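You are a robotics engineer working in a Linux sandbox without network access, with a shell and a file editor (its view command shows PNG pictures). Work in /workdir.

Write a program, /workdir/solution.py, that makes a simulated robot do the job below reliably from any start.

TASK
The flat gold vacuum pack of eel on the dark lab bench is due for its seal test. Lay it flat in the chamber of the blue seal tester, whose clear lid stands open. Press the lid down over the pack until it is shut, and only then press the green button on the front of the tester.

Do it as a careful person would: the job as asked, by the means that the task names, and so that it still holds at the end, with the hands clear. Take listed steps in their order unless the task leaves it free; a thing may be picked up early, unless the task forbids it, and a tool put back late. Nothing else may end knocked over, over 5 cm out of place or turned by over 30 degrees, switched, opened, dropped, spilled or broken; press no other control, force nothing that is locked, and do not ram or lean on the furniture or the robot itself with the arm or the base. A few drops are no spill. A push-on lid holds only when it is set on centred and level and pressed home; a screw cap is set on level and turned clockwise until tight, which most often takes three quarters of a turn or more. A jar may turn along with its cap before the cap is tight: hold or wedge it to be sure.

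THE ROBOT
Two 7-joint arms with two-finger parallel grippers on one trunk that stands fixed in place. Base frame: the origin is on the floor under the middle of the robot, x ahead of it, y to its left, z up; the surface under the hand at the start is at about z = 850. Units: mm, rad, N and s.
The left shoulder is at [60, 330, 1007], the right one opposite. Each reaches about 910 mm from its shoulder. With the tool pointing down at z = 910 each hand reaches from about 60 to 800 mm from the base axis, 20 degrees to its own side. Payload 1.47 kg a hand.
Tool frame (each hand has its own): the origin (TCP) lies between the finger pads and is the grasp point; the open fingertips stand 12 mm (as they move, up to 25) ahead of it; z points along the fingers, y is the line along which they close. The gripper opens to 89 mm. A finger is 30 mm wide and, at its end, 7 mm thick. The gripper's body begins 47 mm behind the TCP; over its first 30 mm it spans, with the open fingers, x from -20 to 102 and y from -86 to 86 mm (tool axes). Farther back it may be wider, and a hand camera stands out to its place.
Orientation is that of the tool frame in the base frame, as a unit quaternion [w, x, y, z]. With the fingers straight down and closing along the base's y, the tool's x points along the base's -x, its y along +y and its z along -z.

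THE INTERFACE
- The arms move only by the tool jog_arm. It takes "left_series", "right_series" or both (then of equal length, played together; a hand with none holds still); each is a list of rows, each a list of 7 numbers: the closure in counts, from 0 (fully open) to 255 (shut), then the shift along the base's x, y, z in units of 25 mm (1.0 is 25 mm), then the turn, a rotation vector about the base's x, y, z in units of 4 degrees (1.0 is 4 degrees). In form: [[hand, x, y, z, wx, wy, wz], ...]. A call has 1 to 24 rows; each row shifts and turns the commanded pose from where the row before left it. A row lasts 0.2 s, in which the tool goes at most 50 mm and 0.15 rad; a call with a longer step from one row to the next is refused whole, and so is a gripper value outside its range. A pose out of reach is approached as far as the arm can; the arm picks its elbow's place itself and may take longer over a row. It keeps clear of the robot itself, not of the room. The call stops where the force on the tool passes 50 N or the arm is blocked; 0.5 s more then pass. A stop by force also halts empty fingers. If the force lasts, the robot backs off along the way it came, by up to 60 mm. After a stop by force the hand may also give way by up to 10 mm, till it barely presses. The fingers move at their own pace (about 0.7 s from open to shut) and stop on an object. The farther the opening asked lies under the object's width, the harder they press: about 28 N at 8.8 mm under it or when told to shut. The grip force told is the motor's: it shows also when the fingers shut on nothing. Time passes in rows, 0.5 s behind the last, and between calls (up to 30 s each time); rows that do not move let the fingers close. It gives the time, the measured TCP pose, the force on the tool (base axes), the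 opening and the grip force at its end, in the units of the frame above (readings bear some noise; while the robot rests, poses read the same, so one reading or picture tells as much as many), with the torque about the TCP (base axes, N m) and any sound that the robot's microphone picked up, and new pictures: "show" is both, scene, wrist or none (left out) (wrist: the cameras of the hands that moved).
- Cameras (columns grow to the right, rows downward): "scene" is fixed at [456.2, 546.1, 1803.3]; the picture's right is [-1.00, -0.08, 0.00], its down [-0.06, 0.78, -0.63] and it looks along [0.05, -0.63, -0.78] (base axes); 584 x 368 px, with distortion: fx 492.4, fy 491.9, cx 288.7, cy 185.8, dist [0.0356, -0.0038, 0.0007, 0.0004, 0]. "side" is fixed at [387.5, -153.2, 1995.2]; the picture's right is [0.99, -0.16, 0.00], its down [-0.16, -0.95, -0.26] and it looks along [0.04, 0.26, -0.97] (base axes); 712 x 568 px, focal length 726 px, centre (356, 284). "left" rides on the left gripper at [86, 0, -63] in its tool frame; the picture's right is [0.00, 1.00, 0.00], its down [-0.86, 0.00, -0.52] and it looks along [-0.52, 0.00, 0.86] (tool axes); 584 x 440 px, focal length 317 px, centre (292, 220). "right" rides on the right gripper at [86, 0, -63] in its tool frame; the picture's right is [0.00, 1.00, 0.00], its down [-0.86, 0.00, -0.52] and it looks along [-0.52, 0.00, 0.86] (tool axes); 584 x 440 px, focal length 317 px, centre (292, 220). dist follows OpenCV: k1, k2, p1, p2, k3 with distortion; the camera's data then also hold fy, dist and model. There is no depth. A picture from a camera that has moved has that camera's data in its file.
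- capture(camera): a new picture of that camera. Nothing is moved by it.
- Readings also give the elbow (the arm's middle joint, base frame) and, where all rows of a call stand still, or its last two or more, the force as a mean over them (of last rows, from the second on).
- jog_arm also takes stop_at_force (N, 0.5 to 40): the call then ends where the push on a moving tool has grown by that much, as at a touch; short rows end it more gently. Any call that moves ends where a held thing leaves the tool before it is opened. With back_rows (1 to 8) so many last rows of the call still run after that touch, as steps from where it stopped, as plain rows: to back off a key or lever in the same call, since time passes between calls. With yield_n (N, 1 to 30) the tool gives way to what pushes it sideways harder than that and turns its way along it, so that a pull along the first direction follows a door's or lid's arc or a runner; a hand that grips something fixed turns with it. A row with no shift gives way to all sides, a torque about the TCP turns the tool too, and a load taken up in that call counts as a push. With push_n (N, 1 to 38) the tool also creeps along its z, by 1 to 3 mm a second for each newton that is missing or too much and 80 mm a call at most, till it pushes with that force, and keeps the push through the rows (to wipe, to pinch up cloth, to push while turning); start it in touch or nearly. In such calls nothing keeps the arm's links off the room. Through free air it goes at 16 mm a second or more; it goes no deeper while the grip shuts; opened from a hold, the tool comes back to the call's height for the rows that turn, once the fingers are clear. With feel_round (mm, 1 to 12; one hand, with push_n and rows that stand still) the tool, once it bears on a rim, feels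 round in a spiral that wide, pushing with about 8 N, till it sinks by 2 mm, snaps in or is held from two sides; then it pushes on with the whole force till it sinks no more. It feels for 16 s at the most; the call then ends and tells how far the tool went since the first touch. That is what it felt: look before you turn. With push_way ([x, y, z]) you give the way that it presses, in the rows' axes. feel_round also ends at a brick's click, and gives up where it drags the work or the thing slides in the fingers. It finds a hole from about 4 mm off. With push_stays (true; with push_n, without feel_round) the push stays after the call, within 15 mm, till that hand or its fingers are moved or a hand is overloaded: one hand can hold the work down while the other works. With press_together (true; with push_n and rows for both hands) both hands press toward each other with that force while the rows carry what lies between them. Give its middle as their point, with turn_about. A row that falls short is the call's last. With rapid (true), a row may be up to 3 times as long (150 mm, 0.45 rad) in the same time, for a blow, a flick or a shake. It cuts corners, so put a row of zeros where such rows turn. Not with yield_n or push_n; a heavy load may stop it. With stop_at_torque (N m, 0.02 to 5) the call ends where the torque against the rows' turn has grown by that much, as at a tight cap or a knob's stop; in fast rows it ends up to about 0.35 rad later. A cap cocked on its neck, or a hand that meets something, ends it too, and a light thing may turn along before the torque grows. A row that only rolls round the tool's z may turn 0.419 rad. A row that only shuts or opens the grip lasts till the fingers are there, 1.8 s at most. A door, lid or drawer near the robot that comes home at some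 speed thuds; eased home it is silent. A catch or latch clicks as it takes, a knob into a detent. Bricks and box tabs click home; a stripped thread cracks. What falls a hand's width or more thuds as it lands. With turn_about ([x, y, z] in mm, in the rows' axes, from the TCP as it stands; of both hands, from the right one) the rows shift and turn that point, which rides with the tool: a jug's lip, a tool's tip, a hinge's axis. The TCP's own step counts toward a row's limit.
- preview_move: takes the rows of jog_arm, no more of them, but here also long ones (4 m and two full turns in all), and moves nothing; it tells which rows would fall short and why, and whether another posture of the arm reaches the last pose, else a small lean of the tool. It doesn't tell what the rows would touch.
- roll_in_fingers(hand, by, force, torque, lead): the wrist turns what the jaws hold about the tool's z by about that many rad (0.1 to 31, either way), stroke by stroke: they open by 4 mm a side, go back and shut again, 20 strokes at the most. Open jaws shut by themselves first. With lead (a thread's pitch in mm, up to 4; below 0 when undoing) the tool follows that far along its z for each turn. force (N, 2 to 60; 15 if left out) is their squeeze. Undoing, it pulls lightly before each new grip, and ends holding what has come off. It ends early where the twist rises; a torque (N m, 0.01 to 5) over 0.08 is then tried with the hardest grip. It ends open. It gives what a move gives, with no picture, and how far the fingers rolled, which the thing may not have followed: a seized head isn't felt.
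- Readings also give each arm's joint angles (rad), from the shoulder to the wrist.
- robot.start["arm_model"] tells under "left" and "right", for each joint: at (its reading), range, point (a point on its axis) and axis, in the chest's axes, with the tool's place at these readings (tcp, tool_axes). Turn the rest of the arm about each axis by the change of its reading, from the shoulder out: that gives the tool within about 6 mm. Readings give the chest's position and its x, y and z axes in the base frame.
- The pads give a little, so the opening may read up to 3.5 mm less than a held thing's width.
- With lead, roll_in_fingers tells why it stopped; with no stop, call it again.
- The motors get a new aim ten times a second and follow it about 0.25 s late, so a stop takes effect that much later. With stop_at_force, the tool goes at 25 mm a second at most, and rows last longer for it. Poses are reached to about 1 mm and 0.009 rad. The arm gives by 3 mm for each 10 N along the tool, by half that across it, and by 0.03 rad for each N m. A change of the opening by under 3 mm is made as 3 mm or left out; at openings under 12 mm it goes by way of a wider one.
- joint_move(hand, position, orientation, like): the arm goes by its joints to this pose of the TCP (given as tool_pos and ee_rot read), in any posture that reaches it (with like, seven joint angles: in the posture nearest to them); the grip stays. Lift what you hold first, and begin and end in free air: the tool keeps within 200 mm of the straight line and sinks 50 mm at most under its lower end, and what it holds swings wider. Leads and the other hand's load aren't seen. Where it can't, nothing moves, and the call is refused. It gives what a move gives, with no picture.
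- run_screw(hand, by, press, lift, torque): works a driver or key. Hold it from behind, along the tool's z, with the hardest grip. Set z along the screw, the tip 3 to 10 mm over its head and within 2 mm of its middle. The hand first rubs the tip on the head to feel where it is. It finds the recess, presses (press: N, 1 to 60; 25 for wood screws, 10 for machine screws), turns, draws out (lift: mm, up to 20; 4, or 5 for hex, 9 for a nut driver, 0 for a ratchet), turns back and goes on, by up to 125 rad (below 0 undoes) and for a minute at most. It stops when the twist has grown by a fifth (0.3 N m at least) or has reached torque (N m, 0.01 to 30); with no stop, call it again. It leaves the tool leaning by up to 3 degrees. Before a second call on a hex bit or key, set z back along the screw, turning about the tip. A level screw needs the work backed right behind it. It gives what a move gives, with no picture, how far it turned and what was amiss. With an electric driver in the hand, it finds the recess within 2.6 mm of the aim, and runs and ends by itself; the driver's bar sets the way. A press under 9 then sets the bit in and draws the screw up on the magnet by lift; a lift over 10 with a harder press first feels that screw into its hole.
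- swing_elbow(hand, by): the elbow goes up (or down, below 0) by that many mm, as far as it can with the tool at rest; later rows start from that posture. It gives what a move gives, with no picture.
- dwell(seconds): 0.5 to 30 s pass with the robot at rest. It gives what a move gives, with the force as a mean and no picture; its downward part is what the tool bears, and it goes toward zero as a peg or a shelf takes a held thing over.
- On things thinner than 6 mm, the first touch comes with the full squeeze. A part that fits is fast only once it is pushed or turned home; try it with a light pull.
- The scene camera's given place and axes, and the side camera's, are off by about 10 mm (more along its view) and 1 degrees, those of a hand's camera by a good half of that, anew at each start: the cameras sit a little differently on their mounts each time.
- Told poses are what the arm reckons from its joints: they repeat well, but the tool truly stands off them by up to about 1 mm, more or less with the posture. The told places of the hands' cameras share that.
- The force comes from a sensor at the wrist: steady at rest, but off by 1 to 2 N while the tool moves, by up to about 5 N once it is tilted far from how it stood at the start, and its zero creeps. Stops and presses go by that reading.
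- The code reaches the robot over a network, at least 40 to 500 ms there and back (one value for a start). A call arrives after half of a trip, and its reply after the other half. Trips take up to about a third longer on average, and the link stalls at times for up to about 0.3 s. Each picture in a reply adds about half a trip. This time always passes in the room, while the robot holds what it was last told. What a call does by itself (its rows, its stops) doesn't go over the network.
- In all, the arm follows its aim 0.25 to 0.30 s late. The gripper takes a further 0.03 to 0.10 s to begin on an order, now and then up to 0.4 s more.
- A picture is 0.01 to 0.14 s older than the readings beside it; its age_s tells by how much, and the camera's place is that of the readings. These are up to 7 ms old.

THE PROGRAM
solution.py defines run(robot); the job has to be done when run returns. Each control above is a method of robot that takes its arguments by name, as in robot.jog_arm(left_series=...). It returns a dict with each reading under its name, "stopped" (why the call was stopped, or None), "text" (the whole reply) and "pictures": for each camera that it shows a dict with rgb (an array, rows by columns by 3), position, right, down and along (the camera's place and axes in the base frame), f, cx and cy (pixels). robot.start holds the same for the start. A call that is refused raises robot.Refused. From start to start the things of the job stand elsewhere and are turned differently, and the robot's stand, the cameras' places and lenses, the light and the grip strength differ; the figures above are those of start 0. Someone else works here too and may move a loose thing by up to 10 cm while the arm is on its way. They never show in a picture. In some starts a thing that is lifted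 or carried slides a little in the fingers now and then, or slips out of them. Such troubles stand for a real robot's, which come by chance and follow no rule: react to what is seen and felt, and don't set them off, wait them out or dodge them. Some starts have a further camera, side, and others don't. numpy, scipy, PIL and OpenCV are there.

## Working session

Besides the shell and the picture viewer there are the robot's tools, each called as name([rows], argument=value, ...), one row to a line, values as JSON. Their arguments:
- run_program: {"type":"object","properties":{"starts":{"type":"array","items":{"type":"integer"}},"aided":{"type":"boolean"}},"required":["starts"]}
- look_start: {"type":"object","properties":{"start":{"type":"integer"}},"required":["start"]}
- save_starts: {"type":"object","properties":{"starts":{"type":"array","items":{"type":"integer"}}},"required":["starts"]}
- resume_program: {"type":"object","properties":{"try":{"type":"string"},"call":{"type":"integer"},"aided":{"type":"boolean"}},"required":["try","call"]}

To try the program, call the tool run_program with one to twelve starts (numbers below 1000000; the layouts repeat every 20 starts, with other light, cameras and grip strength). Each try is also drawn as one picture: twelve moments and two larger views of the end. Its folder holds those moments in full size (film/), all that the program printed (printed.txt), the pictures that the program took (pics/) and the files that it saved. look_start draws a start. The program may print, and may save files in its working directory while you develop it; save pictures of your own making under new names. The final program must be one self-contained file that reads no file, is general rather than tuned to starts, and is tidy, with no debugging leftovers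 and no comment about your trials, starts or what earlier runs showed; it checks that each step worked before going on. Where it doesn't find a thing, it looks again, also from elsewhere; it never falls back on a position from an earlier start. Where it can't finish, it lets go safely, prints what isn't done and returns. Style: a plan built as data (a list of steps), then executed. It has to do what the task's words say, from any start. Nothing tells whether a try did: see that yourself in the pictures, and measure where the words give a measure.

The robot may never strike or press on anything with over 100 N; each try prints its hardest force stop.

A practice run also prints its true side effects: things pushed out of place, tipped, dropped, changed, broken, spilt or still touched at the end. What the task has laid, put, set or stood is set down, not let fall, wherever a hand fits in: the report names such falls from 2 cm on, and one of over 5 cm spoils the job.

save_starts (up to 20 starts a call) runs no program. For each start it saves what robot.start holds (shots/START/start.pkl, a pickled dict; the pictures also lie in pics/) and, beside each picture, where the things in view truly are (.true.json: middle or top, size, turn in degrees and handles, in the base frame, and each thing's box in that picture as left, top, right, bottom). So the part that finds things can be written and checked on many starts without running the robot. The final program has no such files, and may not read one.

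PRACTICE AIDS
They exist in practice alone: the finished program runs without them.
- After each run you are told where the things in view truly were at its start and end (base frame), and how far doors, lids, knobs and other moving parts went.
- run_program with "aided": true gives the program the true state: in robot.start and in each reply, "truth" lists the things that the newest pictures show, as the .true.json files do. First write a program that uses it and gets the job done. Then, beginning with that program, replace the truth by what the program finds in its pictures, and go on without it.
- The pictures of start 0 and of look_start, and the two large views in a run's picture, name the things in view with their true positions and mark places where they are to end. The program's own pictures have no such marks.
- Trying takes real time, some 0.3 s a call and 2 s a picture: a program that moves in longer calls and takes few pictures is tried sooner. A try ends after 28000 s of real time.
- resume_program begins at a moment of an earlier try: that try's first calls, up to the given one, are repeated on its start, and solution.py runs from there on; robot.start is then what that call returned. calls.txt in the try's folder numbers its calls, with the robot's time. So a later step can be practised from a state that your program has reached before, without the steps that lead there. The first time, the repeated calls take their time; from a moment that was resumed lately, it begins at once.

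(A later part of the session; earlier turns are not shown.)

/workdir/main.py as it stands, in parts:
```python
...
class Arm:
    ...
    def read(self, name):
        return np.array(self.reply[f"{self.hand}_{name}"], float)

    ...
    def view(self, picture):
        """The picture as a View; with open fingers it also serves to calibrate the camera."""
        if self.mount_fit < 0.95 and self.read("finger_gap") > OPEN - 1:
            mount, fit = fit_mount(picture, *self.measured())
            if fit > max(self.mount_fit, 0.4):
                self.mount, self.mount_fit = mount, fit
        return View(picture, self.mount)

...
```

```bash
cd /workdir && cat main.py && cat dev.py && cat solution.py
```

```text
"""Lay the vacuum pack of eel in the seal tester, shut the lid, then press the test button.

Units are mm, rad and N. A "spot" is (x, y, yaw) in the base frame. The tester's spot is the
middle of its chamber, with x pointing to its back; the pack's has x pointing to the eel's tail.
"""
from collections import Counter, namedtuple
from itertools import product

import cv2
import numpy as np
from scipy.ndimage import map_coordinates
from scipy.optimize import least_squares
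from scipy.spatial.transform import Rotation

# ---------------------------------------------------------------- the shapes of things

BENCH_Z = 850.0

# The tester, in its own frame.
FLOOR_Z = BENCH_Z + 122
RIM_Z = BENCH_Z + 172
LID_TOP_Z = BENCH_Z + 190
CHAMBER_HALF = np.array([100.0, 180.0])
FRONT_X = -150.0
FREE_STRIP = 130.0                      # how far before the tester the pack's middle may be slid
HINGE = np.array([125.0, 0.0, LID_TOP_Z])
HANDLE = np.array([-278.6, 0.0, -9.2])  # the handle's bar from the hinge, with the lid shut
HANDLE_THICKNESS = 11.5
LID_OPEN = np.radians(96)
BUTTON = np.array([-157.0, -140.0, BENCH_Z + 75])
BUTTON_FACE = np.array([-162.0, -140.0, BENCH_Z + 75])
SWITCH = np.array([-161.0, 150.0, BENCH_Z + 63])
TESTER_BOXES = np.array([
    [[-150, -222, 0], [170, 222, 122]],      # body
    [[-122, -202, 0], [-100, 202, 172]],     # chamber walls
    [[100, -202, 0], [170, 202, 195]],
    [[-122, -202, 0], [122, -180, 172]],
    [[-122, 180, 0], [122, 202, 172]],
    [[107, -202, 170], [160, 202, 480]],     # open lid
    [[-163, -156, 59], [-150, -124, 91]],    # test button
    [[-177, 126, 38], [-150, 174, 88]],      # power switch
], float) + [0, 0, BENCH_Z]

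# The pack, in its own frame. Only the head half of the eel has sides steep enough to pinch.
PACK_HALF = np.array([150.0, 52.0])
PACK_THICKNESS = 16.0
FLANGE_THICKNESS = 2.5
EEL_HALF_WIDTH = np.array([[-141, 25], [-100, 31], [-55, 34], [0, 31], [20, 29], [50, 20], [105, 6]], float)
EEL_GRIP_WIDTH = 72.5
GRIP_STATIONS = (-45.0, -35.0, -58.0, -70.0)
BALANCE_STATION = -30.0

# The hand, in the tool frame.
OPEN = 88.7
HAND_BOXES = np.array([
    [[-15, -58, -33], [15, 58, 0]],          # fingers
    [[-18, -75, -50], [18, 75, -33]],        # knuckles
    [[-20, -86, -90], [20, 86, -50]],
    [[-40, -55, -250], [45, 55, -47]],       # body and wrist
    [[40, -22, -100], [104, 22, -45]],       # camera
], float)
WRIST_BACK, WRIST_ASIDE = 247.0, 76.0        # the wrist's centre from the TCP
WRIST_REACH = 635.0                          # from the shoulder, with the elbow still bent
WRIST_WIND = np.radians(150)                 # how far the tool may head away from the arm

DOWN = np.diag([1.0, -1.0, -1.0])
UP = np.array([0.0, 0.0, 1.0])
TRAVEL_Z = RIM_Z + 45


class Failed(Exception):
    """A step did not work."""


# ---------------------------------------------------------------- geometry

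def unit(v):
    return np.asarray(v, float) / np.linalg.norm(v, axis=-1, keepdims=True)


def wrap(angle):
    return (angle + np.pi) % (2 * np.pi) - np.pi


def spin(rotation_vector):
    return Rotation.from_rotvec(rotation_vector).as_matrix()


def turn_z(angle):
    return spin([0, 0, angle])


def to_base(spot, local, z=0.0):
    return np.asarray(local, float) @ turn_z(spot[2]).T + [spot[0], spot[1], z]


def to_local(spot, points):
    return (np.asarray(points, float) - [spot[0], spot[1], 0]) @ turn_z(spot[2])


def at_z(point, z):
    return np.array([point[0], point[1], z])


def tool(heading, swing=(0, 0, 0)):
    """Fingers down and camera toward `heading`, then swung about a level axis."""
    return spin(swing) @ turn_z(heading) @ DOWN


def heading_and_swing(R):
    axis = np.cross(-UP, R[:, 2])
    size = np.linalg.norm(axis)
    swing = axis / max(size, 1e-9) * np.arctan2(size, -R[2, 2])
    upright = spin(swing).T @ R
    return np.arctan2(upright[1, 0], upright[0, 0]), swing


def fingertip_reach(gap):
    """How far the fingertips stand ahead of the TCP at this opening."""
    return np.interp(gap, [0, 30, 60, 72, OPEN], [24.5, 24.0, 21.0, 18.3, 12.7])


def box_surface(low, high, spacing=14.0):
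    grid = np.array(list(product(*(np.linspace(a, b, int((b - a) / spacing) + 2) for a, b in zip(low, high)))))
    return grid[((grid == low) | (grid == high)).any(1)]


def pack_outline():
    """Points round the pack's edge, and the direction of the edge at each."""
    corners = np.array([[1, 1, 0], [1, -1, 0], [-1, -1, 0], [-1, 1, 0]]) * np.append(PACK_HALF, 0)
    points, ways = [], []
    for a, b in zip(corners, np.roll(corners, -1, 0)):
        count = int(np.linalg.norm(b - a) / 6)
        points += list(np.linspace(a, b, count + 2)[1:-1])
        ways += [unit(b - a)] * count
    return np.array(points), np.array(ways)


def finger_outline():
    """Points on the open fingers' outline as the hand camera sees it, and their directions."""
    edges = [((15, 50, 12), (15, 47.4, 12), 6), ((9, 44.4, 12.5), (-9, 44.4, 12.5), 10),
             ((-15, 44.4, 6.5), (-15, 44.4, -17.5), 14), ((15, 51.5, 0.5), (15, 51.5, 9.5), 8)]
    points, ways = [], []
    for side, (a, b, count) in product((1, -1), edges):
        a, b = np.multiply(a, [1, side, 1]), np.multiply(b, [1, side, 1])
        points += list(np.linspace(a, b, count))
        ways += [side * unit(b - a)] * count
    return np.array(points), np.array(ways)


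HAND_POINTS = np.vstack([box_surface(*box) for box in HAND_BOXES])
PACK_EDGE, PACK_EDGE_WAYS = pack_outline()
FINGER_EDGE, FINGER_EDGE_WAYS = finger_outline()


def clearance(tester, points):
    """The least distance from any of the points to the tester with its lid open."""
    local = to_local(tester, points)[:, None]
    apart = np.maximum(np.maximum(TESTER_BOXES[:, 0] - local, local - TESTER_BOXES[:, 1]), 0)
    return np.sqrt((apart ** 2).sum(-1).min())


def hand_clearance(tester, p, R, rises=(0, 20, 45, 80, 130)):
    """The hand's least distance from the tester on its way straight down to this pose."""
    return min(clearance(tester, HAND_POINTS @ R.T + p + rise * UP) for rise in rises)


def surface_z(tester, points):
    on_tester = (np.abs(to_local(tester, points)[..., :2]) < [-FRONT_X, TESTER_BOXES[0, 1, 1]]).all(-1)
    return np.where(on_tester, FLOOR_Z, BENCH_Z)


# ---------------------------------------------------------------- seeing

class View:
    """A picture with its camera; `mount` corrects the told place (3 shifts, 3 turns)."""

    def __init__(self, picture, mount=np.zeros(6)):
        axes = np.array([picture["right"], picture["down"], picture["along"]], float).T
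        self.rgb = picture["rgb"]
        self.position = picture["position"] + axes @ mount[:3]
        self.axes = axes @ spin(mount[3:])
        self.focal = np.array([picture["f"], picture.get("fy", picture["f"])], float)
        self.centre = np.array([picture["cx"], picture["cy"]], float) - 0.5
        self.radial = picture.get("dist", (0.0, 0.0))[:2]

    def stretch(self, xy):
        r2 = np.minimum((xy ** 2).sum(-1, keepdims=True), 2.0)
        return 1 + self.radial[0] * r2 + self.radial[1] * r2 ** 2

    def project(self, points):
        seen = (points - self.position) @ self.axes
        xy = seen[..., :2] / np.maximum(seen[..., 2:], 1e-3)
        return xy * self.stretch(xy) * self.focal + self.centre

    def point_at(self, pixel, z):
        xy = (pixel - self.centre) / self.focal
        ray = self.axes @ np.append(xy / self.stretch(xy), 1)
        return self.position + ray * (z - self.position[2]) / ray[2]

    def pixels_per_mm(self, point):
        return self.focal[0] / max((point - self.position) @ self.axes[:, 2], 30.0)

    def shows(self, pixels):
        return ((pixels >= 4) & (pixels < np.array(self.rgb.shape[1::-1]) - 4)).all(-1)

    def edge_normals(self, points, ways):
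        along = unit(self.project(points + ways) - self.project(points) + 1e-9)
        return np.stack([-along[:, 1], along[:, 0]], -1)

    def smooth(self):
        return cv2.GaussianBlur(self.rgb.astype(np.float32), (0, 0), 1.0)

    def tints(self):
        """Red over green and green over blue, both as shares of the brightness."""
        r, g, b = cv2.split(self.smooth())
        return (r - g) / (r + g + b + 20), (g - b) / (r + g + b + 20)


def sample(image, pixels):
    return map_coordinates(image, [pixels[..., 1], pixels[..., 0]], order=1, mode="nearest")


def ramp(values, low, high):
    return np.clip((values - low) / (high - low), 0, 1)


def steepest_rise(image, pixels, normals, reach):
    """Where the image rises most steeply along each normal, and by how much."""
    steps = np.arange(-reach, reach + 0.01, 0.25)
    lines = pixels[:, None] + steps[:, None] * normals[:, None]
    rise = sample(image, lines + normals[:, None]) - sample(image, lines - normals[:, None])
    return pixels + steps[rise.argmax(1), None] * normals, rise.max(1)


def fit_mount(picture, p, R):
    """A hand camera's mounting error from the open fingers' outline, and the share that fits."""
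    points, told = FINGER_EDGE @ R.T + p, View(picture)
    normals = told.edge_normals(points, FINGER_EDGE_WAYS @ R.T)
    light = told.smooth() @ np.float32([0.0, 0.3, 0.7])
    level = np.log(light + 10)
    shifts = np.array(list(product(np.arange(-16.0, 17), np.arange(-16.0, 17), np.arange(-24.0, 25, 2))))
    pixels = told.project(points - (shifts @ told.axes.T)[:, None])
    contrast = np.clip(sample(level, pixels + 3 * normals) - sample(level, pixels - 3 * normals), -0.4, 0.4)
    mount = np.append(shifts[contrast.mean(1).argmax()], np.zeros(3))
    spread = np.array([4, 4, 8, 0.007, 0.007, 0.007])

    def misses(trial):
        return ((View(picture, trial).project(points) - found) * normals).sum(1)

    for reach in (5, 2.5):
        found, rise = steepest_rise(light, View(picture, mount).project(points), normals, reach)
        mount = least_squares(lambda trial: np.append(misses(trial)[rise > 4], trial / spread), mount,
                              loss="soft_l1", f_scale=0.7, x_scale=spread).x
    return mount, np.mean((rise > 4) & (np.abs(misses(mount)) < 1.5))


def pack_template(yaw, grid):
    """Weights for the brown and the gold of a top view: eel within flange within neither."""
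    s, t = np.moveaxis(np.stack(np.meshgrid(grid, grid, indexing="ij"), -1) @ turn_z(yaw)[:2, :2], -1, 0)
    body = np.interp(s, *EEL_HALF_WIDTH.T, left=-9, right=-9)
    beyond = np.maximum(np.abs(s) - PACK_HALF[0], np.abs(t) - PACK_HALF[1])
    label, clip = (s < -64) & (np.abs(t) < 28), np.abs(s - 128) < 7
    eel = (np.abs(t) < body - 3) & ~label
    flange = (beyond < 0) & (np.abs(t) > body + 3) & ~label & ~clip
    around = (beyond > 0) & (beyond < 12)
    eel, flange, around = (part / part.sum() for part in (eel, flange, around))
    return np.dstack([eel - flange - around / 2, flange - eel - around / 2]).astype(np.float32) / 2


def match_pack(view, tester, cell=4.0, half=44):
    """The spot on the bench or in the chamber that looks most like the pack, and its score."""
    red, green = view.tints()
    brown = ramp(red - green, 0.0, 0.05) * ramp(green, -0.025, 0.0) * ramp(red, 0.03, 0.08)
    gold = ramp(green, 0.04, 0.10) * ramp(green - red, -0.01, 0.04)
    xs, ys = np.arange(0, 1000, cell), np.arange(-760, 760, cell)
    ground = np.stack(np.meshgrid(xs, ys, [0.0], indexing="ij"), -1)[:, :, 0]
    ground[..., 2] = surface_z(tester, ground) + PACK_THICKNESS / 2
    pixels = np.clip(view.project(ground), -9, 9999).astype(np.float32)
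    top = cv2.remap(np.dstack([brown, gold]), pixels[..., 0], pixels[..., 1], cv2.INTER_LINEAR)
    matches = []
    for yaw in np.radians(np.arange(0, 360, 5)):
        template = pack_template(yaw, np.arange(-half, half + 1) * cell)
        _, score, _, (j, i) = cv2.minMaxLoc(cv2.matchTemplate(top, template, cv2.TM_CCORR))
        matches.append((score, xs[i + half], ys[j + half], yaw))
    score, *spot = max(matches)
    return np.array(spot), score


Sighting = namedtuple("Sighting", "spot z score flat")


def see_pack(view, tester):
    """Match the pack, then fit its outline. `flat` is the share of the outline that fits."""
    rough, score = match_pack(view, tester)
    z = float(surface_z(tester, at_z(rough, 0)))
    yellow = view.smooth() @ np.float32([0.5, 0.5, -1])
    scale = view.pixels_per_mm(at_z(rough, z))
    spot, spread = rough, np.array([20, 20, 0.2])

    def misses(trial):
        return ((view.project(to_base(trial, PACK_EDGE, z + 1.5)) - found) * normals).sum(1) / scale

    for reach in (12, 5, 2.5):
        points = to_base(spot, PACK_EDGE, z + 1.5)
        pixels, normals = view.project(points), view.edge_normals(points, PACK_EDGE_WAYS @ turn_z(spot[2]).T)
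        found, rise = steepest_rise(yellow, pixels, normals, max(2.0, reach * scale))
        usable = view.shows(pixels) & (rise > 6)
        spot = least_squares(lambda trial: np.append(misses(trial)[usable], (trial - rough) / spread), spot,
                             loss="cauchy", f_scale=max(1.0, reach / 4), x_scale=spread).x
    flat = (usable & (np.abs(misses(spot)) < 2.5)).sum() / max(view.shows(pixels).sum(), 40)
    return Sighting(spot, z, score, flat)


def patches(view, mask, z, smallest, largest):
    """The places, taken to be at height z, of the mask's patches whose size in mm is in range."""
    mask = cv2.morphologyEx(mask.astype(np.uint8), cv2.MORPH_CLOSE, np.ones((3, 3), np.uint8))
    _, _, stats, centres = cv2.connectedComponentsWithStats(mask)
    places = [(view.point_at(centre, z), area) for centre, area in zip(centres[1:], stats[1:, 4]) if area >= 10]
    return [place for place, area in places if smallest < np.sqrt(area) / view.pixels_per_mm(place) < largest]


def green_buttons(view):
    red, green = view.tints()
    return patches(view, (red < -0.10) & (green > 0.05), BUTTON[2], 9, 32)


def red_switches(view):
    red, green = view.tints()
    return patches(view, (red > 0.28) & (green < 0.12), SWITCH[2], 16, 45)


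def see_tester(views, tolerance):
    """The spot where a green button and a red switch lie as on the tester, before a blue top."""
    span = (SWITCH - BUTTON)[:2]
    top = np.array(list(product((-135, -60, 0, 60), np.linspace(-190, 190, 9), [FLOOR_Z])))
    blues = [view.tints()[1] for view in views]
    buttons = [place for view in views for place in green_buttons(view)]
    switches = [place for view in views for place in red_switches(view)]
    best, best_score = None, 0.0
    for button, switch in product(buttons, switches):
        seen = (switch - button)[:2]
        yaw = wrap(np.arctan2(seen[1], seen[0]) - np.arctan2(span[1], span[0]))
        misfit = abs(np.linalg.norm(seen) - np.linalg.norm(span))
        if misfit > tolerance or abs(yaw) > 0.6:
            continue
        spot = np.append((button + switch - turn_z(yaw) @ (BUTTON + SWITCH))[:2] / 2, yaw)
        pixels = [view.project(to_base(spot, top)) for view in views]
        tints = np.concatenate([sample(blue, at)[view.shows(at)] for view, blue, at in zip(views, blues, pixels)])
< truncated lines 351-573 >
...s), key=lambda s: s.score, default=None)
            if self.pack and self.pack.score > 0.55:
                return
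        for view in self.fresh_views():
            self.pack = see_pack(view, self.tester)
            if self.pack.score > 0.5:
                return
        raise Failed("the pack is nowhere to be seen")

    def look_at_pack(self, arm):
        """Look again with this hand; tell how far the pack's ends are from where they were thought."""
        before, now = self.pack, see_pack(arm.look(), self.tester)
        if now.score < 0.35:
            raise Failed("the pack is not where it was")
        self.pack = now
        return np.linalg.norm(to_base(now.spot, PACK_EDGE, now.z) - to_base(before.spot, PACK_EDGE, before.z), axis=1).max()

    def hover(self, hold):
        """Go high over the hold with open fingers and look; tell whether the pack lay as thought."""
        hold.arm.gap = OPEN
        hold.arm.travel(*hold_pose(hold, self.pack.spot, max(TRAVEL_Z, self.pack.z + 130)))
        return self.look_at_pack(hold.arm) < 30

    def close_in(self, hold, z):
        """Go down to just over the hold and look; tell whether the pack still lies there."""
        hold.arm.move(*hold_pose(hold, self.pack.spot, z + 50))
        return self.look_at_pack(hold.arm) < 12

    # -- moving the pack

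    def get_over_pack(self):
        """End just over the pack, ready to pinch; slide it out first if it lies too tight or far."""
        for _ in range(7):
            spot, z = self.pack.spot, self.pack.z
            hold = pinch_for(self.arm, spot, z, self.tester, 7)
            if hold is None and z == BENCH_Z:
                self.slide_pack()
            elif hold is None:
                raise Failed("the hand does not fit beside the pack")
            else:
                grip_z = z + FLANGE_THICKNESS + fingertip_reach(OPEN)
                if (self.hover(hold) and usable(hold, self.pack.spot, grip_z, self.tester, 6)
                        and self.close_in(hold, grip_z) and usable(hold, self.pack.spot, grip_z, self.tester, 4)):
                    self.hold = hold
                    return
        raise Failed("the pack does not stay where the hand can take it")

    def slide_pack(self):
        hold, shift = slide_for(self.arms, self.pack.spot, self.tester)
        arm, press_z = hold.arm, BENCH_Z + PACK_THICKNESS + fingertip_reach(SLIDE_GAP)
        if arm is not self.arm:
            self.arm.park()
        if (self.hover(hold) and usable(hold, self.pack.spot, press_z, self.tester, 5)
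                and self.close_in(hold, press_z)):
            arm.gap = SLIDE_GAP
            arm.move(*hold_pose(hold, self.pack.spot, press_z + 15), step=10)
            if arm.feel(at_z(arm.p, press_z - 8), 3):
                z = arm.p[2] - 3
                arm.move(at_z(arm.p, z))
                arm.move(*hold_pose(hold, self.pack.spot + shift, z), step=8, turn=0.05)
            arm.move(arm.p + 15 * UP)
            arm.gap = OPEN
            arm.move(arm.p + 35 * UP)
            self.look_at_pack(arm)
        if arm is not self.arm:
            arm.park()

    def pick_pack(self):
        arm, pack = self.arm, self.pack
        flange_z = pack.z + FLANGE_THICKNESS + fingertip_reach(OPEN)
        arm.move(*hold_pose(self.hold, pack.spot, flange_z + 22), step=15)
        if not arm.feel(at_z(arm.p, flange_z - 8), 3.5) or abs(arm.p[2] - flange_z) > 4:
            raise Failed("the fingertips did not land on the pack's flange")
        arm.move(arm.p + (fingertip_reach(EEL_GRIP_WIDTH) - fingertip_reach(OPEN) - 0.5) * UP)
        arm.grip(EEL_GRIP_WIDTH - 14)
        self.check_grip("the fingers did not close on the eel")
        self.grip_height = arm.read("tool_pos")[2] - pack.z
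        arm.move(arm.p + 12 * UP, step=4)
        self.check_grip("the pack slipped out as it was lifted")
        shifts = [np.array([length * np.cos(way), length * np.sin(way), 0])
                  for length, way in product((0, 10, 20, 30, 45), np.radians(np.arange(0, 360, 30)))]
        edge = to_base(pack.spot, PACK_EDGE, max(pack.z + 20, BUTTON[2]))
        away = max(shifts, key=lambda s: min(clearance(self.tester, edge + s), 14) - np.linalg.norm(s) / 100)
        if away.any():
            arm.move(arm.p + away, step=10)
        self.carry(arm.p, arm.R)

    def check_grip(self, complaint):
        if not self.arm.holds(EEL_GRIP_WIDTH, 7):
            raise Failed(complaint)

    def carry(self, over, R):
        """Carry the pack to above this point, all of it higher than the chamber's rim."""
        arm, hold = self.arm, self.hold
        edge = (PACK_EDGE - [hold.station, 0, self.grip_height]) @ tool(hold.twist)
        p = at_z(over, RIM_Z + 22 + self.grip_height)
        p[2] = RIM_Z + 22 - (edge @ arm.leaned(p + 20 * UP, R).T)[:, 2].min()
        arm.move(p, arm.leaned(p, R), step=25, turn=0.11)
        self.check_grip("the pack slipped out on the way")

    def laying_pose(self):
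        """The pose that lays the pack along the middle of the chamber with the least turning and stretching."""
        arm, options = self.arm, []
        for yaw, nearer in product((np.pi / 2, -np.pi / 2), np.arange(4, 30, 4)):
            spot = np.append(to_base(self.tester, [-nearer, 0, 0])[:2], self.tester[2] + yaw)
            p, R = hold_pose(self.hold, spot, FLOOR_Z + self.grip_height)
            turning = abs(arm.winding(p, R) - arm.winding(arm.p, arm.R))
            too_far = max(arm.stretch(p, R) - WRIST_REACH + 5, 0)
            options.append((turning + nearer / 8 + too_far, p, R))
        return min(options, key=lambda option: option[0])[1:]

    def lay_pack(self):
        arm = self.arm
        p, R = self.laying_pose()
        before = to_base(self.tester, [FRONT_X - 60, to_local(self.tester, p)[1], 0])
        self.carry(before, tool(heading_and_swing(arm.R)[0]))
        self.carry(before, R)
        self.carry(p, R)
        touched = arm.feel(p + 22 * UP, 5, step=5, R=arm.leaned(p + 22 * UP, R)) or arm.feel(p - 6 * UP, 5, R=R)
        self.check_grip("the pack slipped out over the chamber")
        if not touched or arm.p[2] > p[2] + 14:
            raise Failed("the pack did not come down on the chamber's floor")
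        arm.grip(OPEN)
        arm.move(arm.p + 25 * UP, arm.leaned(arm.p + 25 * UP, R), step=10)

    def check_pack(self):
        arm = self.arm
        arm.rise()
        arm.travel(to_base(self.tester, [-35, 0, RIM_Z + 75]) + 50 * arm.R[:, 0] * [1, 1, 0],
                   tool(heading_and_swing(arm.R)[0]))
        self.pack = pack = see_pack(arm.look(), self.tester)
        edge = to_local(self.tester, to_base(pack.spot, PACK_EDGE))[:, :2]
        if pack.score < 0.4 or pack.flat < 0.6 or (np.abs(edge) > CHAMBER_HALF + 3).any():
            raise Failed("the pack does not lie flat in the chamber")

    # -- the lid and the button

    def handle_pose(self, angle):
        """The pose that holds the handle's bar, square to the lid, when the lid stands at this angle."""
        lid = spin([0, angle, 0])
        p = to_base(self.tester, HINGE + lid @ HANDLE + [0, 12 * self.arm.side, 0])
        swing = [0, -max(angle - LID_OPEN + np.pi / 2 - 0.1, 0) * LID_OPEN / (LID_OPEN - 0.1), 0]
        return p, turn_z(self.tester[2]) @ tool(-self.arm.side * np.pi / 2, swing)

    def take_handle(self):
        arm = self.arm
        p, R = self.handle_pose(LID_OPEN)
        arm.gap = 27.0
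        arm.travel(to_base(self.tester, [FRONT_X, 40 * arm.side, RIM_Z + 170]), tool(heading_and_swing(R)[0]))
        arm.move(p - 130 * R[:, 2], R)
        arm.move(p - 45 * R[:, 2])
        if arm.feel(p, 8, step=5):
            arm.move(p - 130 * R[:, 2])
            raise Failed("the fingers met the lid beside its handle")
        arm.grip(2.0)
        if not arm.holds(HANDLE_THICKNESS, 4):
            arm.grip(27.0)
            arm.move(p - 130 * R[:, 2])
            raise Failed("the fingers did not close on the handle")

    def lower_lid(self):
        """Take the handle round the hinge, giving way to whatever force lies across its arc."""
        arm, give = self.arm, np.zeros(3)
        for angles in np.array_split(np.linspace(LID_OPEN, 0.07, 33)[1:], 6):
            poses = [self.handle_pose(angle) for angle in angles]
            if not arm.follow([(p + give, R) for p, R in poses]) or not arm.holds(HANDLE_THICKNESS, 4):
                raise Failed("the lid did not follow the hand")
            across = arm.read("contact_force") @ arm.R * [1, 1, 0]
            give += arm.R @ (across - np.clip(across, -5, 5)) * 0.2
        arm.feel(arm.p - 32 * UP, 10, step=2)
        arm.grip(27.0)
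        arm.move(arm.p + 60 * UP, step=15)

    def press_lid(self):
        """Press on the lid's front edge; the fingertips' height tells whether it is shut."""
        arm = self.arm
        shut = to_base(self.tester, [-108, 12 * arm.side, LID_TOP_Z + fingertip_reach(0)])
        arm.gap = 0.0
        arm.move(shut + 35 * UP, step=10)
        for force in (15, 35):
            touched = arm.feel(shut - 22 * UP, force, step=2)
            is_shut = touched and abs(arm.read("tool_pos")[2] - shut[2]) < 3
            arm.move(shut + 15 * UP)
            is_shut = is_shut and arm.feel(shut - 8 * UP, 3, step=2) and arm.p[2] < shut[2] + 3
            arm.move(shut + 35 * UP)
            if is_shut:
                return
        raise Failed("the lid does not stay shut")

    def press_button(self):
        arm, tester = self.arm, self.tester
        R = turn_z(tester[2]) @ tool(0.0, [0, -np.pi / 3, 0])
        ahead = turn_z(tester[2])[:, 0]
        tip = R @ [14, 0, fingertip_reach(0)]
        watch = to_base(tester, [FRONT_X - 105, -80, BUTTON[2] + 45])
        arm.gap = 0.0
        arm.travel(to_base(tester, [FRONT_X - 80, -80, RIM_Z + 90]), tool(tester[2]))
        arm.move(watch, R)
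        view = arm.look()
        before = read_display(view, tester)
        expected = to_base(tester, BUTTON)
        seen = min(green_buttons(view), key=lambda place: np.linalg.norm(place - expected), default=None)
        if seen is None or np.linalg.norm(seen - expected) > 20:
            raise Failed("the green button is not where it belongs")
        face = to_base(tester, BUTTON_FACE + [0, to_local(tester, seen)[1] - BUTTON[1], 0]) - tip
        arm.move(face - 20 * ahead, step=20)
        clicked = False
        for force in (8, 20, 35):
            arm.feel(face + 25 * ahead, force, step=2)
            clicked = "click" in str(arm.reply.get("heard"))
            if clicked:
                break
        arm.move(face - 25 * ahead, step=15)
        arm.move(watch, step=20)
        after = read_display(arm.look(), tester)
        changed = cv2.matchTemplate(before, after[4:-4, 4:-4], cv2.TM_CCOEFF_NORMED).max() < 0.85
        if not (clicked or changed):
            raise Failed("the tester did not answer the button")

    def clear_hands(self):
        self.arm.gap = OPEN
        self.arm.travel(to_base(self.tester, [FRONT_X - 110, 100 * self.arm.side, RIM_Z + 180]), tool(self.tester[2]))

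    # -- when a step fails

    def let_go(self):
        """Set down whatever is held, open the fingers and back away upward."""
        for arm in self.arms:
            if arm.holds(EEL_GRIP_WIDTH, 7):
                if arm.p[2] > RIM_Z:
                    self.carry(to_base(self.tester, [FRONT_X - FREE_STRIP + 10, -40, 0]), tool(self.tester[2] - np.pi / 2))
                arm.feel(at_z(arm.p, BENCH_Z), 5, step=5)
            arm.grip(OPEN)
            arm.rise()
        self.arms[1].park()


Step = namedtuple("Step", "name action retry_from")

PLAN = [
    Step("find the tester", Job.find_tester, "find the tester"),
    Step("find the pack", Job.find_pack, "find the pack"),
    Step("get over the pack", Job.get_over_pack, "find the pack"),
    Step("pick the pack up", Job.pick_pack, "find the pack"),
    Step("lay the pack in the chamber", Job.lay_pack, "find the pack"),
    Step("check that the pack lies flat", Job.check_pack, "find the pack"),
    Step("take the lid's handle", Job.take_handle, "take the lid's handle"),
    Step("lower the lid", Job.lower_lid, "press the lid shut"),
    Step("press the lid shut", Job.press_lid, "press the lid shut"),
    Step("press the green button", Job.press_button, "press the green button"),
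    Step("clear the hands", Job.clear_hands, "clear the hands"),
]
MOST_FAILURES = 4


def run(robot):
    job, names = Job(robot), [step.name for step in PLAN]
    failures, index = Counter(), 0
    while index < len(PLAN):
        step = PLAN[index]
        try:
            step.action(job)
            print(f"done: {step.name}")
            index += 1
        except (Failed, robot.Refused) as trouble:
            print(f"could not {step.name}: {trouble}")
            failures[step.name] += 1
            job.let_go()
            index = names.index(step.retry_from)
            if failures[step.name] >= MOST_FAILURES:
                print("NOT DONE: " + "; ".join(names[index:]))
                return
import sys; sys.path.insert(0,'/workdir')
import numpy as np, importlib, main, time
importlib.reload(main)
np.set_printoptions(precision=1,suppress=True,linewidth=200)
TR={}
class Spy:
    def __init__(s,r): s.r=r; s.start=r.start; s.Refused=r.Refused; s.note(r.start); s.n=0
    def note(s,o):
        for t in o.get('truth',[]): TR[t['name']]=t
    def __getattr__(s,n):
        f=getattr(s.r,n)
        def g(**k):
            o=f(**k); s.note(o); s.n+=1
            if n=='jog_arm':
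                h='left' if 'left_series' in k else 'right'
                print('  #%d %s n%d%s t%.0f'%(s.n,h[0],len(k[h+'_series']),' f%g'%k['stop_at_force'] if 'stop_at_force' in k else '',o['time']),np.array(o[h+'_tool_pos']),'F',np.array(o[h+'_contact_force']),'g',o[h+'_finger_gap'],o[h+'_gripper_force'],'q',np.array(o[h+'_joint angles']),'e',np.round(o[h+'_elbow']).astype(int),o.get('heard') or '',('TOUCH' if 'as much as was asked' in o['stopped'] else 'STOP '+o['stopped']) if o['stopped'] else '')
            return o
        return g
def wrapf(name,show):
    f=getattr(main,name)
    def g(*a,**k):
        t=time.process_time(); o=f(*a,**k); print('  >',name,show(o),'cpu%.1f'%(time.process_time()-t)); return o
    setattr(main,name,g)
def sp(o):
    e=TR.get('vacuum-packed eel'); d=''
    if e: d='err %s'%np.r_[o.spot[:2]-e['centre'][:2],(np.degrees(o.spot[2])-e['yaw']+180)%360-180]+' true %s tilt %s'%(e['centre'],e['tilt'])
    return '%s %.0f z%.0f score %.2f flat %.2f %s'%(o.spot[:2],np.degrees(o.spot[2]),o.z,o.score,o.flat,d)
wrapf('see_pack',sp)
wrapf('see_tester',lambda o:None if o is None else (o[:2],round(float(np.degrees(o[2])),2)))
wrapf('fit_mount',lambda o:(o[0][:3],np.degrees(o[0][3:]),round(float(o[1]),2)))
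wrapf('slide_for',lambda o:(o[0].arm.hand,o[0].station,o[0].twist,o[1]))
def run(robot): main.run(Spy(robot))
import sys; sys.path.insert(0,'/workdir')
from dev import run
```

```bash
cd /workdir && sed -n 345,580p main.py
```

```text
        if misfit > tolerance or abs(yaw) > 0.6:
            continue
        spot = np.append((button + switch - turn_z(yaw) @ (BUTTON + SWITCH))[:2] / 2, yaw)
        pixels = [view.project(to_base(spot, top)) for view in views]
        tints = np.concatenate([sample(blue, at)[view.shows(at)] for view, blue, at in zip(views, blues, pixels)])
        score = (tints < -0.06).sum() / max(len(tints), 10) - 0.4 - 0.2 * misfit / tolerance
        if score > best_score:
            best, best_score = spot, score
    return best


def read_display(view, tester):
    """The lit lettering of the tester's display, seen square on."""
    z, y = np.meshgrid(np.arange(98, 52, -1.0) + BENCH_Z, np.arange(66, -66, -1.0), indexing="ij")
    pixels = view.project(to_base(tester, np.stack([np.full_like(y, FRONT_X - 2), y, z], -1)))
    return sample(view.smooth().max(2), pixels).astype(np.float32)


# ---------------------------------------------------------------- moving

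class Arm:
    """One arm: its commanded pose, its last readings and its camera."""

    def __init__(self, robot, hand):
        model = robot.start["arm_model"][hand]
        chest = np.array(robot.start["chest axes"], float).T
        self.robot, self.hand, self.reply = robot, hand, robot.start
        self.shoulder = chest @ model["point"][1] + robot.start["chest position"]
        self.side = np.sign(self.shoulder[1])
        self.roll_sense = np.sign(model["axis"][0][2])
        self.gap = OPEN
        self.p, self.R = self.measured()
        self.mount, self.mount_fit = np.zeros(6), 0.0

    def read(self, name):
        return np.array(self.reply[f"{self.hand}_{name}"], float)

    def measured(self):
        return self.read("tool_pos"), Rotation.from_quat(np.roll(self.read("ee_rot"), -1)).as_matrix()

    def holds(self, width, slack):
        return abs(self.read("finger_gap") - width) < slack and self.read("gripper_force") > 6

    def view(self, picture):
        """The picture as a View; with open fingers it also serves to calibrate the camera."""
        if self.mount_fit < 0.95 and self.read("finger_gap") > OPEN - 1:
            mount, fit = fit_mount(picture, *self.measured())
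            if fit > max(self.mount_fit, 0.4):
                self.mount, self.mount_fit = mount, fit
        return View(picture, self.mount)

    def look(self):
        self.reply = self.robot.capture(camera=self.hand)
        return self.view(self.reply["pictures"][self.hand])

    def bearing(self, p):
        return np.arctan2(p[1] - self.shoulder[1], p[0] - self.shoulder[0])

    def winding(self, p, R):
        return wrap(heading_and_swing(R)[0] - self.bearing(p))

    def stretch(self, p, R):
        """The distance from shoulder to wrist that this pose needs."""
        offset = p - WRIST_BACK * R[:, 2] - self.shoulder
        along = offset @ R[:, 2]
        return np.hypot(along, np.linalg.norm(offset - along * R[:, 2]) - WRIST_ASIDE)

    def leaned(self, p, R):
        """R, with the fingers leaned outward as little as brings p within reach."""
        axis = np.cross(-UP, turn_z(self.bearing(p))[:, 0])
        options = [spin(axis * lean) @ R for lean in np.arange(0, 0.6, 0.02)]
        return next((option for option in options if self.stretch(p, option) < WRIST_REACH), options[-1])

    def follow(self, poses, **options):
        """Run through the poses, a row each; tell whether the last one was reached unstopped."""
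        for first in range(0, len(poses), 24):
            rows = []
            for p, R in poses[first:first + 24]:
                turn = Rotation.from_matrix(R @ self.R.T).as_rotvec(degrees=True)
                rows.append([float(v) for v in (255 * (1 - self.gap / OPEN), *(p - self.p) / 25, *turn / 4)])
                self.p, self.R = p, R
            self.reply = self.robot.jog_arm(**{f"{self.hand}_series": rows}, **options)
            if self.reply["stopped"] or np.linalg.norm(self.read("tool_pos") - self.p) > 20:
                self.p, self.R = self.measured()
                return False
        return True

    def route(self, p, R, step, turn):
        """A straight way to the pose, turning the way round that keeps the wrist within its range."""
        (start, swing_from), (end, swing_to) = heading_and_swing(self.R), heading_and_swing(R)
        wound = self.bearing(self.p) - self.roll_sense * self.read("joint angles")[6]
        start = wound + wrap(start - wound)
        change = wrap(end - start)
        if abs(change) > 0.7:
            change = self.bearing(p) + self.winding(p, R) - start
        angle = abs(change) + np.linalg.norm(swing_to - swing_from)
        count = int(max(np.linalg.norm(p - self.p) / step, angle / turn)) + 1
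        return [(self.p + (p - self.p) * k, tool(start + change * k, swing_from + (swing_to - swing_from) * k))
                for k in np.arange(1, count + 1) / count]

    def move(self, p, R=None, step=40.0, turn=0.14):
        if not self.follow(self.route(p, self.R if R is None else R, step, turn)):
            raise Failed(f"the {self.hand} arm did not get through ({self.reply['stopped'] or 'out of reach'})")

    def feel(self, p, force, step=3.0, R=None):
        """Creep toward p; tell whether something pushed back with this force on the way."""
        return not self.follow(self.route(p, self.R if R is None else R, step, 0.05), stop_at_force=force)

    def grip(self, gap):
        self.gap = gap
        self.follow([(self.p, self.R)] * 2)

    def rise(self, z=TRAVEL_Z, step=40.0):
        if self.p[2] < z - 5:
            p = at_z(self.p, z)
            self.move(p, self.leaned(p, self.R), step)

    def travel(self, p, R):
        """Go up clear of the chamber's rim and over to p, leaning where the reach needs it."""
        self.rise()
        self.move(p, self.leaned(p, R))

    def park(self):
        self.rise(RIM_Z + 130)
        self.move(self.shoulder + [140, 20 * self.side, 250], tool(self.side * np.pi / 2))


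# ---------------------------------------------------------------- choosing how to take the pack

Hold = namedtuple("Hold", "arm station twist")  # where along the pack, and the heading against it


def hold_pose(hold, spot, z):
    return to_base(spot, [hold.station, 0, 0], z), tool(spot[2] + hold.twist)


def usable(hold, spot, z, tester, margin):
    p, R = hold_pose(hold, spot, z)
    return (abs(hold.arm.winding(p, R)) < WRIST_WIND
            and hold.arm.stretch(p + 50 * UP, R) < WRIST_REACH - 2 * margin
            and hand_clearance(tester, p, R) > margin)


def pinch_for(arm, spot, z, tester, margin):
    """A pinch across the eel that the arm reaches with room to spare, camera over the head if it can."""
    holds = [Hold(arm, station, twist) for station, twist in product(GRIP_STATIONS, (np.pi, 0.0))]
    grip_z = z + FLANGE_THICKNESS + fingertip_reach(OPEN)
    return next((hold for hold in holds if usable(hold, spot, grip_z, tester, margin)), None)


def slide_for(arms, spot, tester):
    """A fingertip press on the eel and the shortest slide after which the first arm can pinch it."""
    press_z = BENCH_Z + PACK_THICKNESS + fingertip_reach(SLIDE_GAP)
    twists = [side * np.pi / 2 + skew for skew in (0, 0.25, -0.25, 0.5, -0.5) for side in (1, -1)]
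    holds = [Hold(arm, station, twist) for arm in arms for station in (BALANCE_STATION, 0.0, -60.0) for twist in twists]
    holds = [hold for hold in holds if usable(hold, spot, press_z, tester, 6)]
    nearest = min(to_local(tester, at_z(spot, 0))[0], FRONT_X - FREE_STRIP)
    room = min(clearance(tester, to_base(spot, PACK_EDGE, BENCH_Z)), 6.0) - 0.5
    for distance, turn, way in product(np.arange(15, 260, 15), (0, 0.35, -0.35), np.radians(np.arange(0, 360, 20))):
        shift = np.array([distance * np.cos(way), distance * np.sin(way), turn])
        path = [spot + shift * k for k in np.linspace(1, 0, 6, endpoint=False)]
        if (to_local(tester, at_z(path[0], 0))[0] < nearest
                or any(clearance(tester, to_base(on, PACK_EDGE, BENCH_Z)) < room for on in path)
                or not pinch_for(arms[0], path[0], BENCH_Z, tester, 12)):
            continue
        for hold in holds:
            if all(usable(hold, on, press_z, tester, 5) for on in path):
                return hold, shift
    raise Failed("there is no way to get a hold on the pack where it lies")


SLIDE_GAP = 60.0


# ---------------------------------------------------------------- the job

class Job:
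    def __init__(self, robot):
        self.robot = robot
        self.arms = [Arm(robot, "left"), Arm(robot, "right")]
        self.hand_views = [arm.view(robot.start["pictures"][arm.hand]) for arm in self.arms]
        self.room_cameras = [name for name in robot.start["pictures"] if name not in ("left", "right")]
        self.room_views = [View(robot.start["pictures"][name]) for name in self.room_cameras]
        self.tester = self.pack = self.hold = None

    @property
    def arm(self):
        """The arm nearer to the tester; it does all but slide a far pack closer."""
        return self.arms[0]

    def fresh_views(self):
        """New pictures: from the room's cameras, then from a hand at several places over the bench."""
        for name in self.room_cameras:
            yield View(self.robot.capture(camera=name)["pictures"][name])
        for x, y, heading in ((400, 200, -2.7), (400, 0, -2.7), (360, -170, -2.7), (470, 330, -1.6), (470, 0, -1.6)):
            side = self.arm.side
            self.arm.travel(np.array([x, y * side, RIM_Z + 140]), tool(heading * side))
            yield self.arm.look()

    # -- finding things

    def find_tester(self):
        rough = see_tester(self.hand_views, 25)
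        if rough is None:
            rough = see_tester(self.hand_views + self.room_views, 35)
        if rough is not None:
            self.arms.sort(key=lambda arm: np.linalg.norm(arm.shoulder[:2] - rough[:2]))
        self.arms[1].park()
        views = self.fresh_views()
        while True:
            if rough is not None:
                self.arm.travel(to_base(rough, [FRONT_X - 40, 5, RIM_Z + 70]), tool(rough[2] - 3.0 * self.arm.side))
                self.hand_views.append(self.arm.look())
                self.tester = see_tester(self.hand_views[-1:], 10)
                if self.tester is not None:
                    return
            view = next(views, None)
            if view is None:
                self.hand_views = []
                raise Failed("the tester is nowhere to be seen")
            rough = see_tester([view], 35)

    def find_pack(self):
        """Take the best of the pictures not yet used, or else look about."""
        hand_views, room_views = self.hand_views, self.room_views
        self.hand_views, self.room_views = [], []
        for views in (hand_views, room_views):
            self.pack = max((see_pack(view, self.tester) for view in views), key=lambda s: s.score, default=None)
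            if self.pack and self.pack.score > 0.55:
                return
        for view in self.fresh_views():
            self.pack = see_pack(view, self.tester)
            if self.pack.score > 0.5:
                return
        raise Failed("the pack is nowhere to be seen")
```

```bash
cd /workdir && python3 - <<'E'
s=open('main.py').read()
s=s.replace('''        self.reply = self.robot.capture(camera=self.hand)
        return self.view(self.reply["pictures"][self.hand])''','''        return self.view(self.robot.capture(camera=self.hand)["pictures"][self.hand])''')
s=s.replace('''

SLIDE_GAP = 60.0

''','''
''')
s=s.replace('''OPEN = 88.7
''','''OPEN = 88.7
SLIDE_GAP = 60.0                             # the opening with which the fingertips press on the eel
''')
s=s.replace("self.tester = self.pack = self.hold = None","self.tester = self.pack = self.hold = self.grip_height = None")
open('main.py','w').write(s)
E
grep -n "SLIDE_GAP =" main.py; ls runs; cat runs/009*/printed.txt | head -40
```

```text
55:SLIDE_GAP = 60.0                             # the opening with which the fingertips press on the eel
002_start4
004_start4
005_start4
006_start5
007_start3
008_start3
009_start0
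  > fit_mount (array([-4.5,  3.3,  0. ]), array([-0.3,  0.2, -0.1]), 0.86) cpu0.4
  > fit_mount (array([  5.2,   3.2, -12.9]), array([-0.2,  0. ,  1. ]), 0.61) cpu0.3
  > see_tester (array([591.2, 152.5]), 0.42) cpu0.0
  #1 r n12 t4 [ 199.9 -350.4 1256.7] F [ 0.4 -0.1 -0.3] g 88.7 0.1 q [-0.1 -0.8 -0.   1.8  0.   2.2  1.4] e [-114 -306 1247]  
  #2 l n6 t6 [ 400.4  157.1 1092.3] F [ 0.1 -0.1 -0.2] g 88.7 0.1 q [-1.3 -1.1  0.9  1.9  0.8  1.9  3. ] e [  24   85 1173]  
Traceback (most recent call last):
  File "/workdir/dev.py", line 32, in run
    def run(robot): main.run(Spy(robot))
                    ~~~~~~~~^^^^^^^^^^^^
  File "/workdir/main.py", line 833, in run
    step.action(job)
    ~~~~~~~~~~~^^^^^
  File "/workdir/main.py", line 557, in find_tester
    self.hand_views.append(self.arm.look())
                           ~~~~~~~~~~~~~^^
  File "/workdir/main.py", line 398, in look
    return self.view(self.reply["pictures"][self.hand])
           ~~~~~~~~~^^^^^^^^^^^^^^^^^^^^^^^^^^^^^^^^^^^
  File "/workdir/main.py", line 390, in view
    if self.mount_fit < 0.95 and self.read("finger_gap") > OPEN - 1:
                                 ~~~~~~~~~^^^^^^^^^^^^^^
  File "/workdir/main.py", line 380, in read
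    return np.array(self.reply[f"{self.hand}_{name}"], float)
                    ~~~~~~~~~~^^^^^^^^^^^^^^^^^^^^^^^
KeyError: 'left_finger_gap'
```

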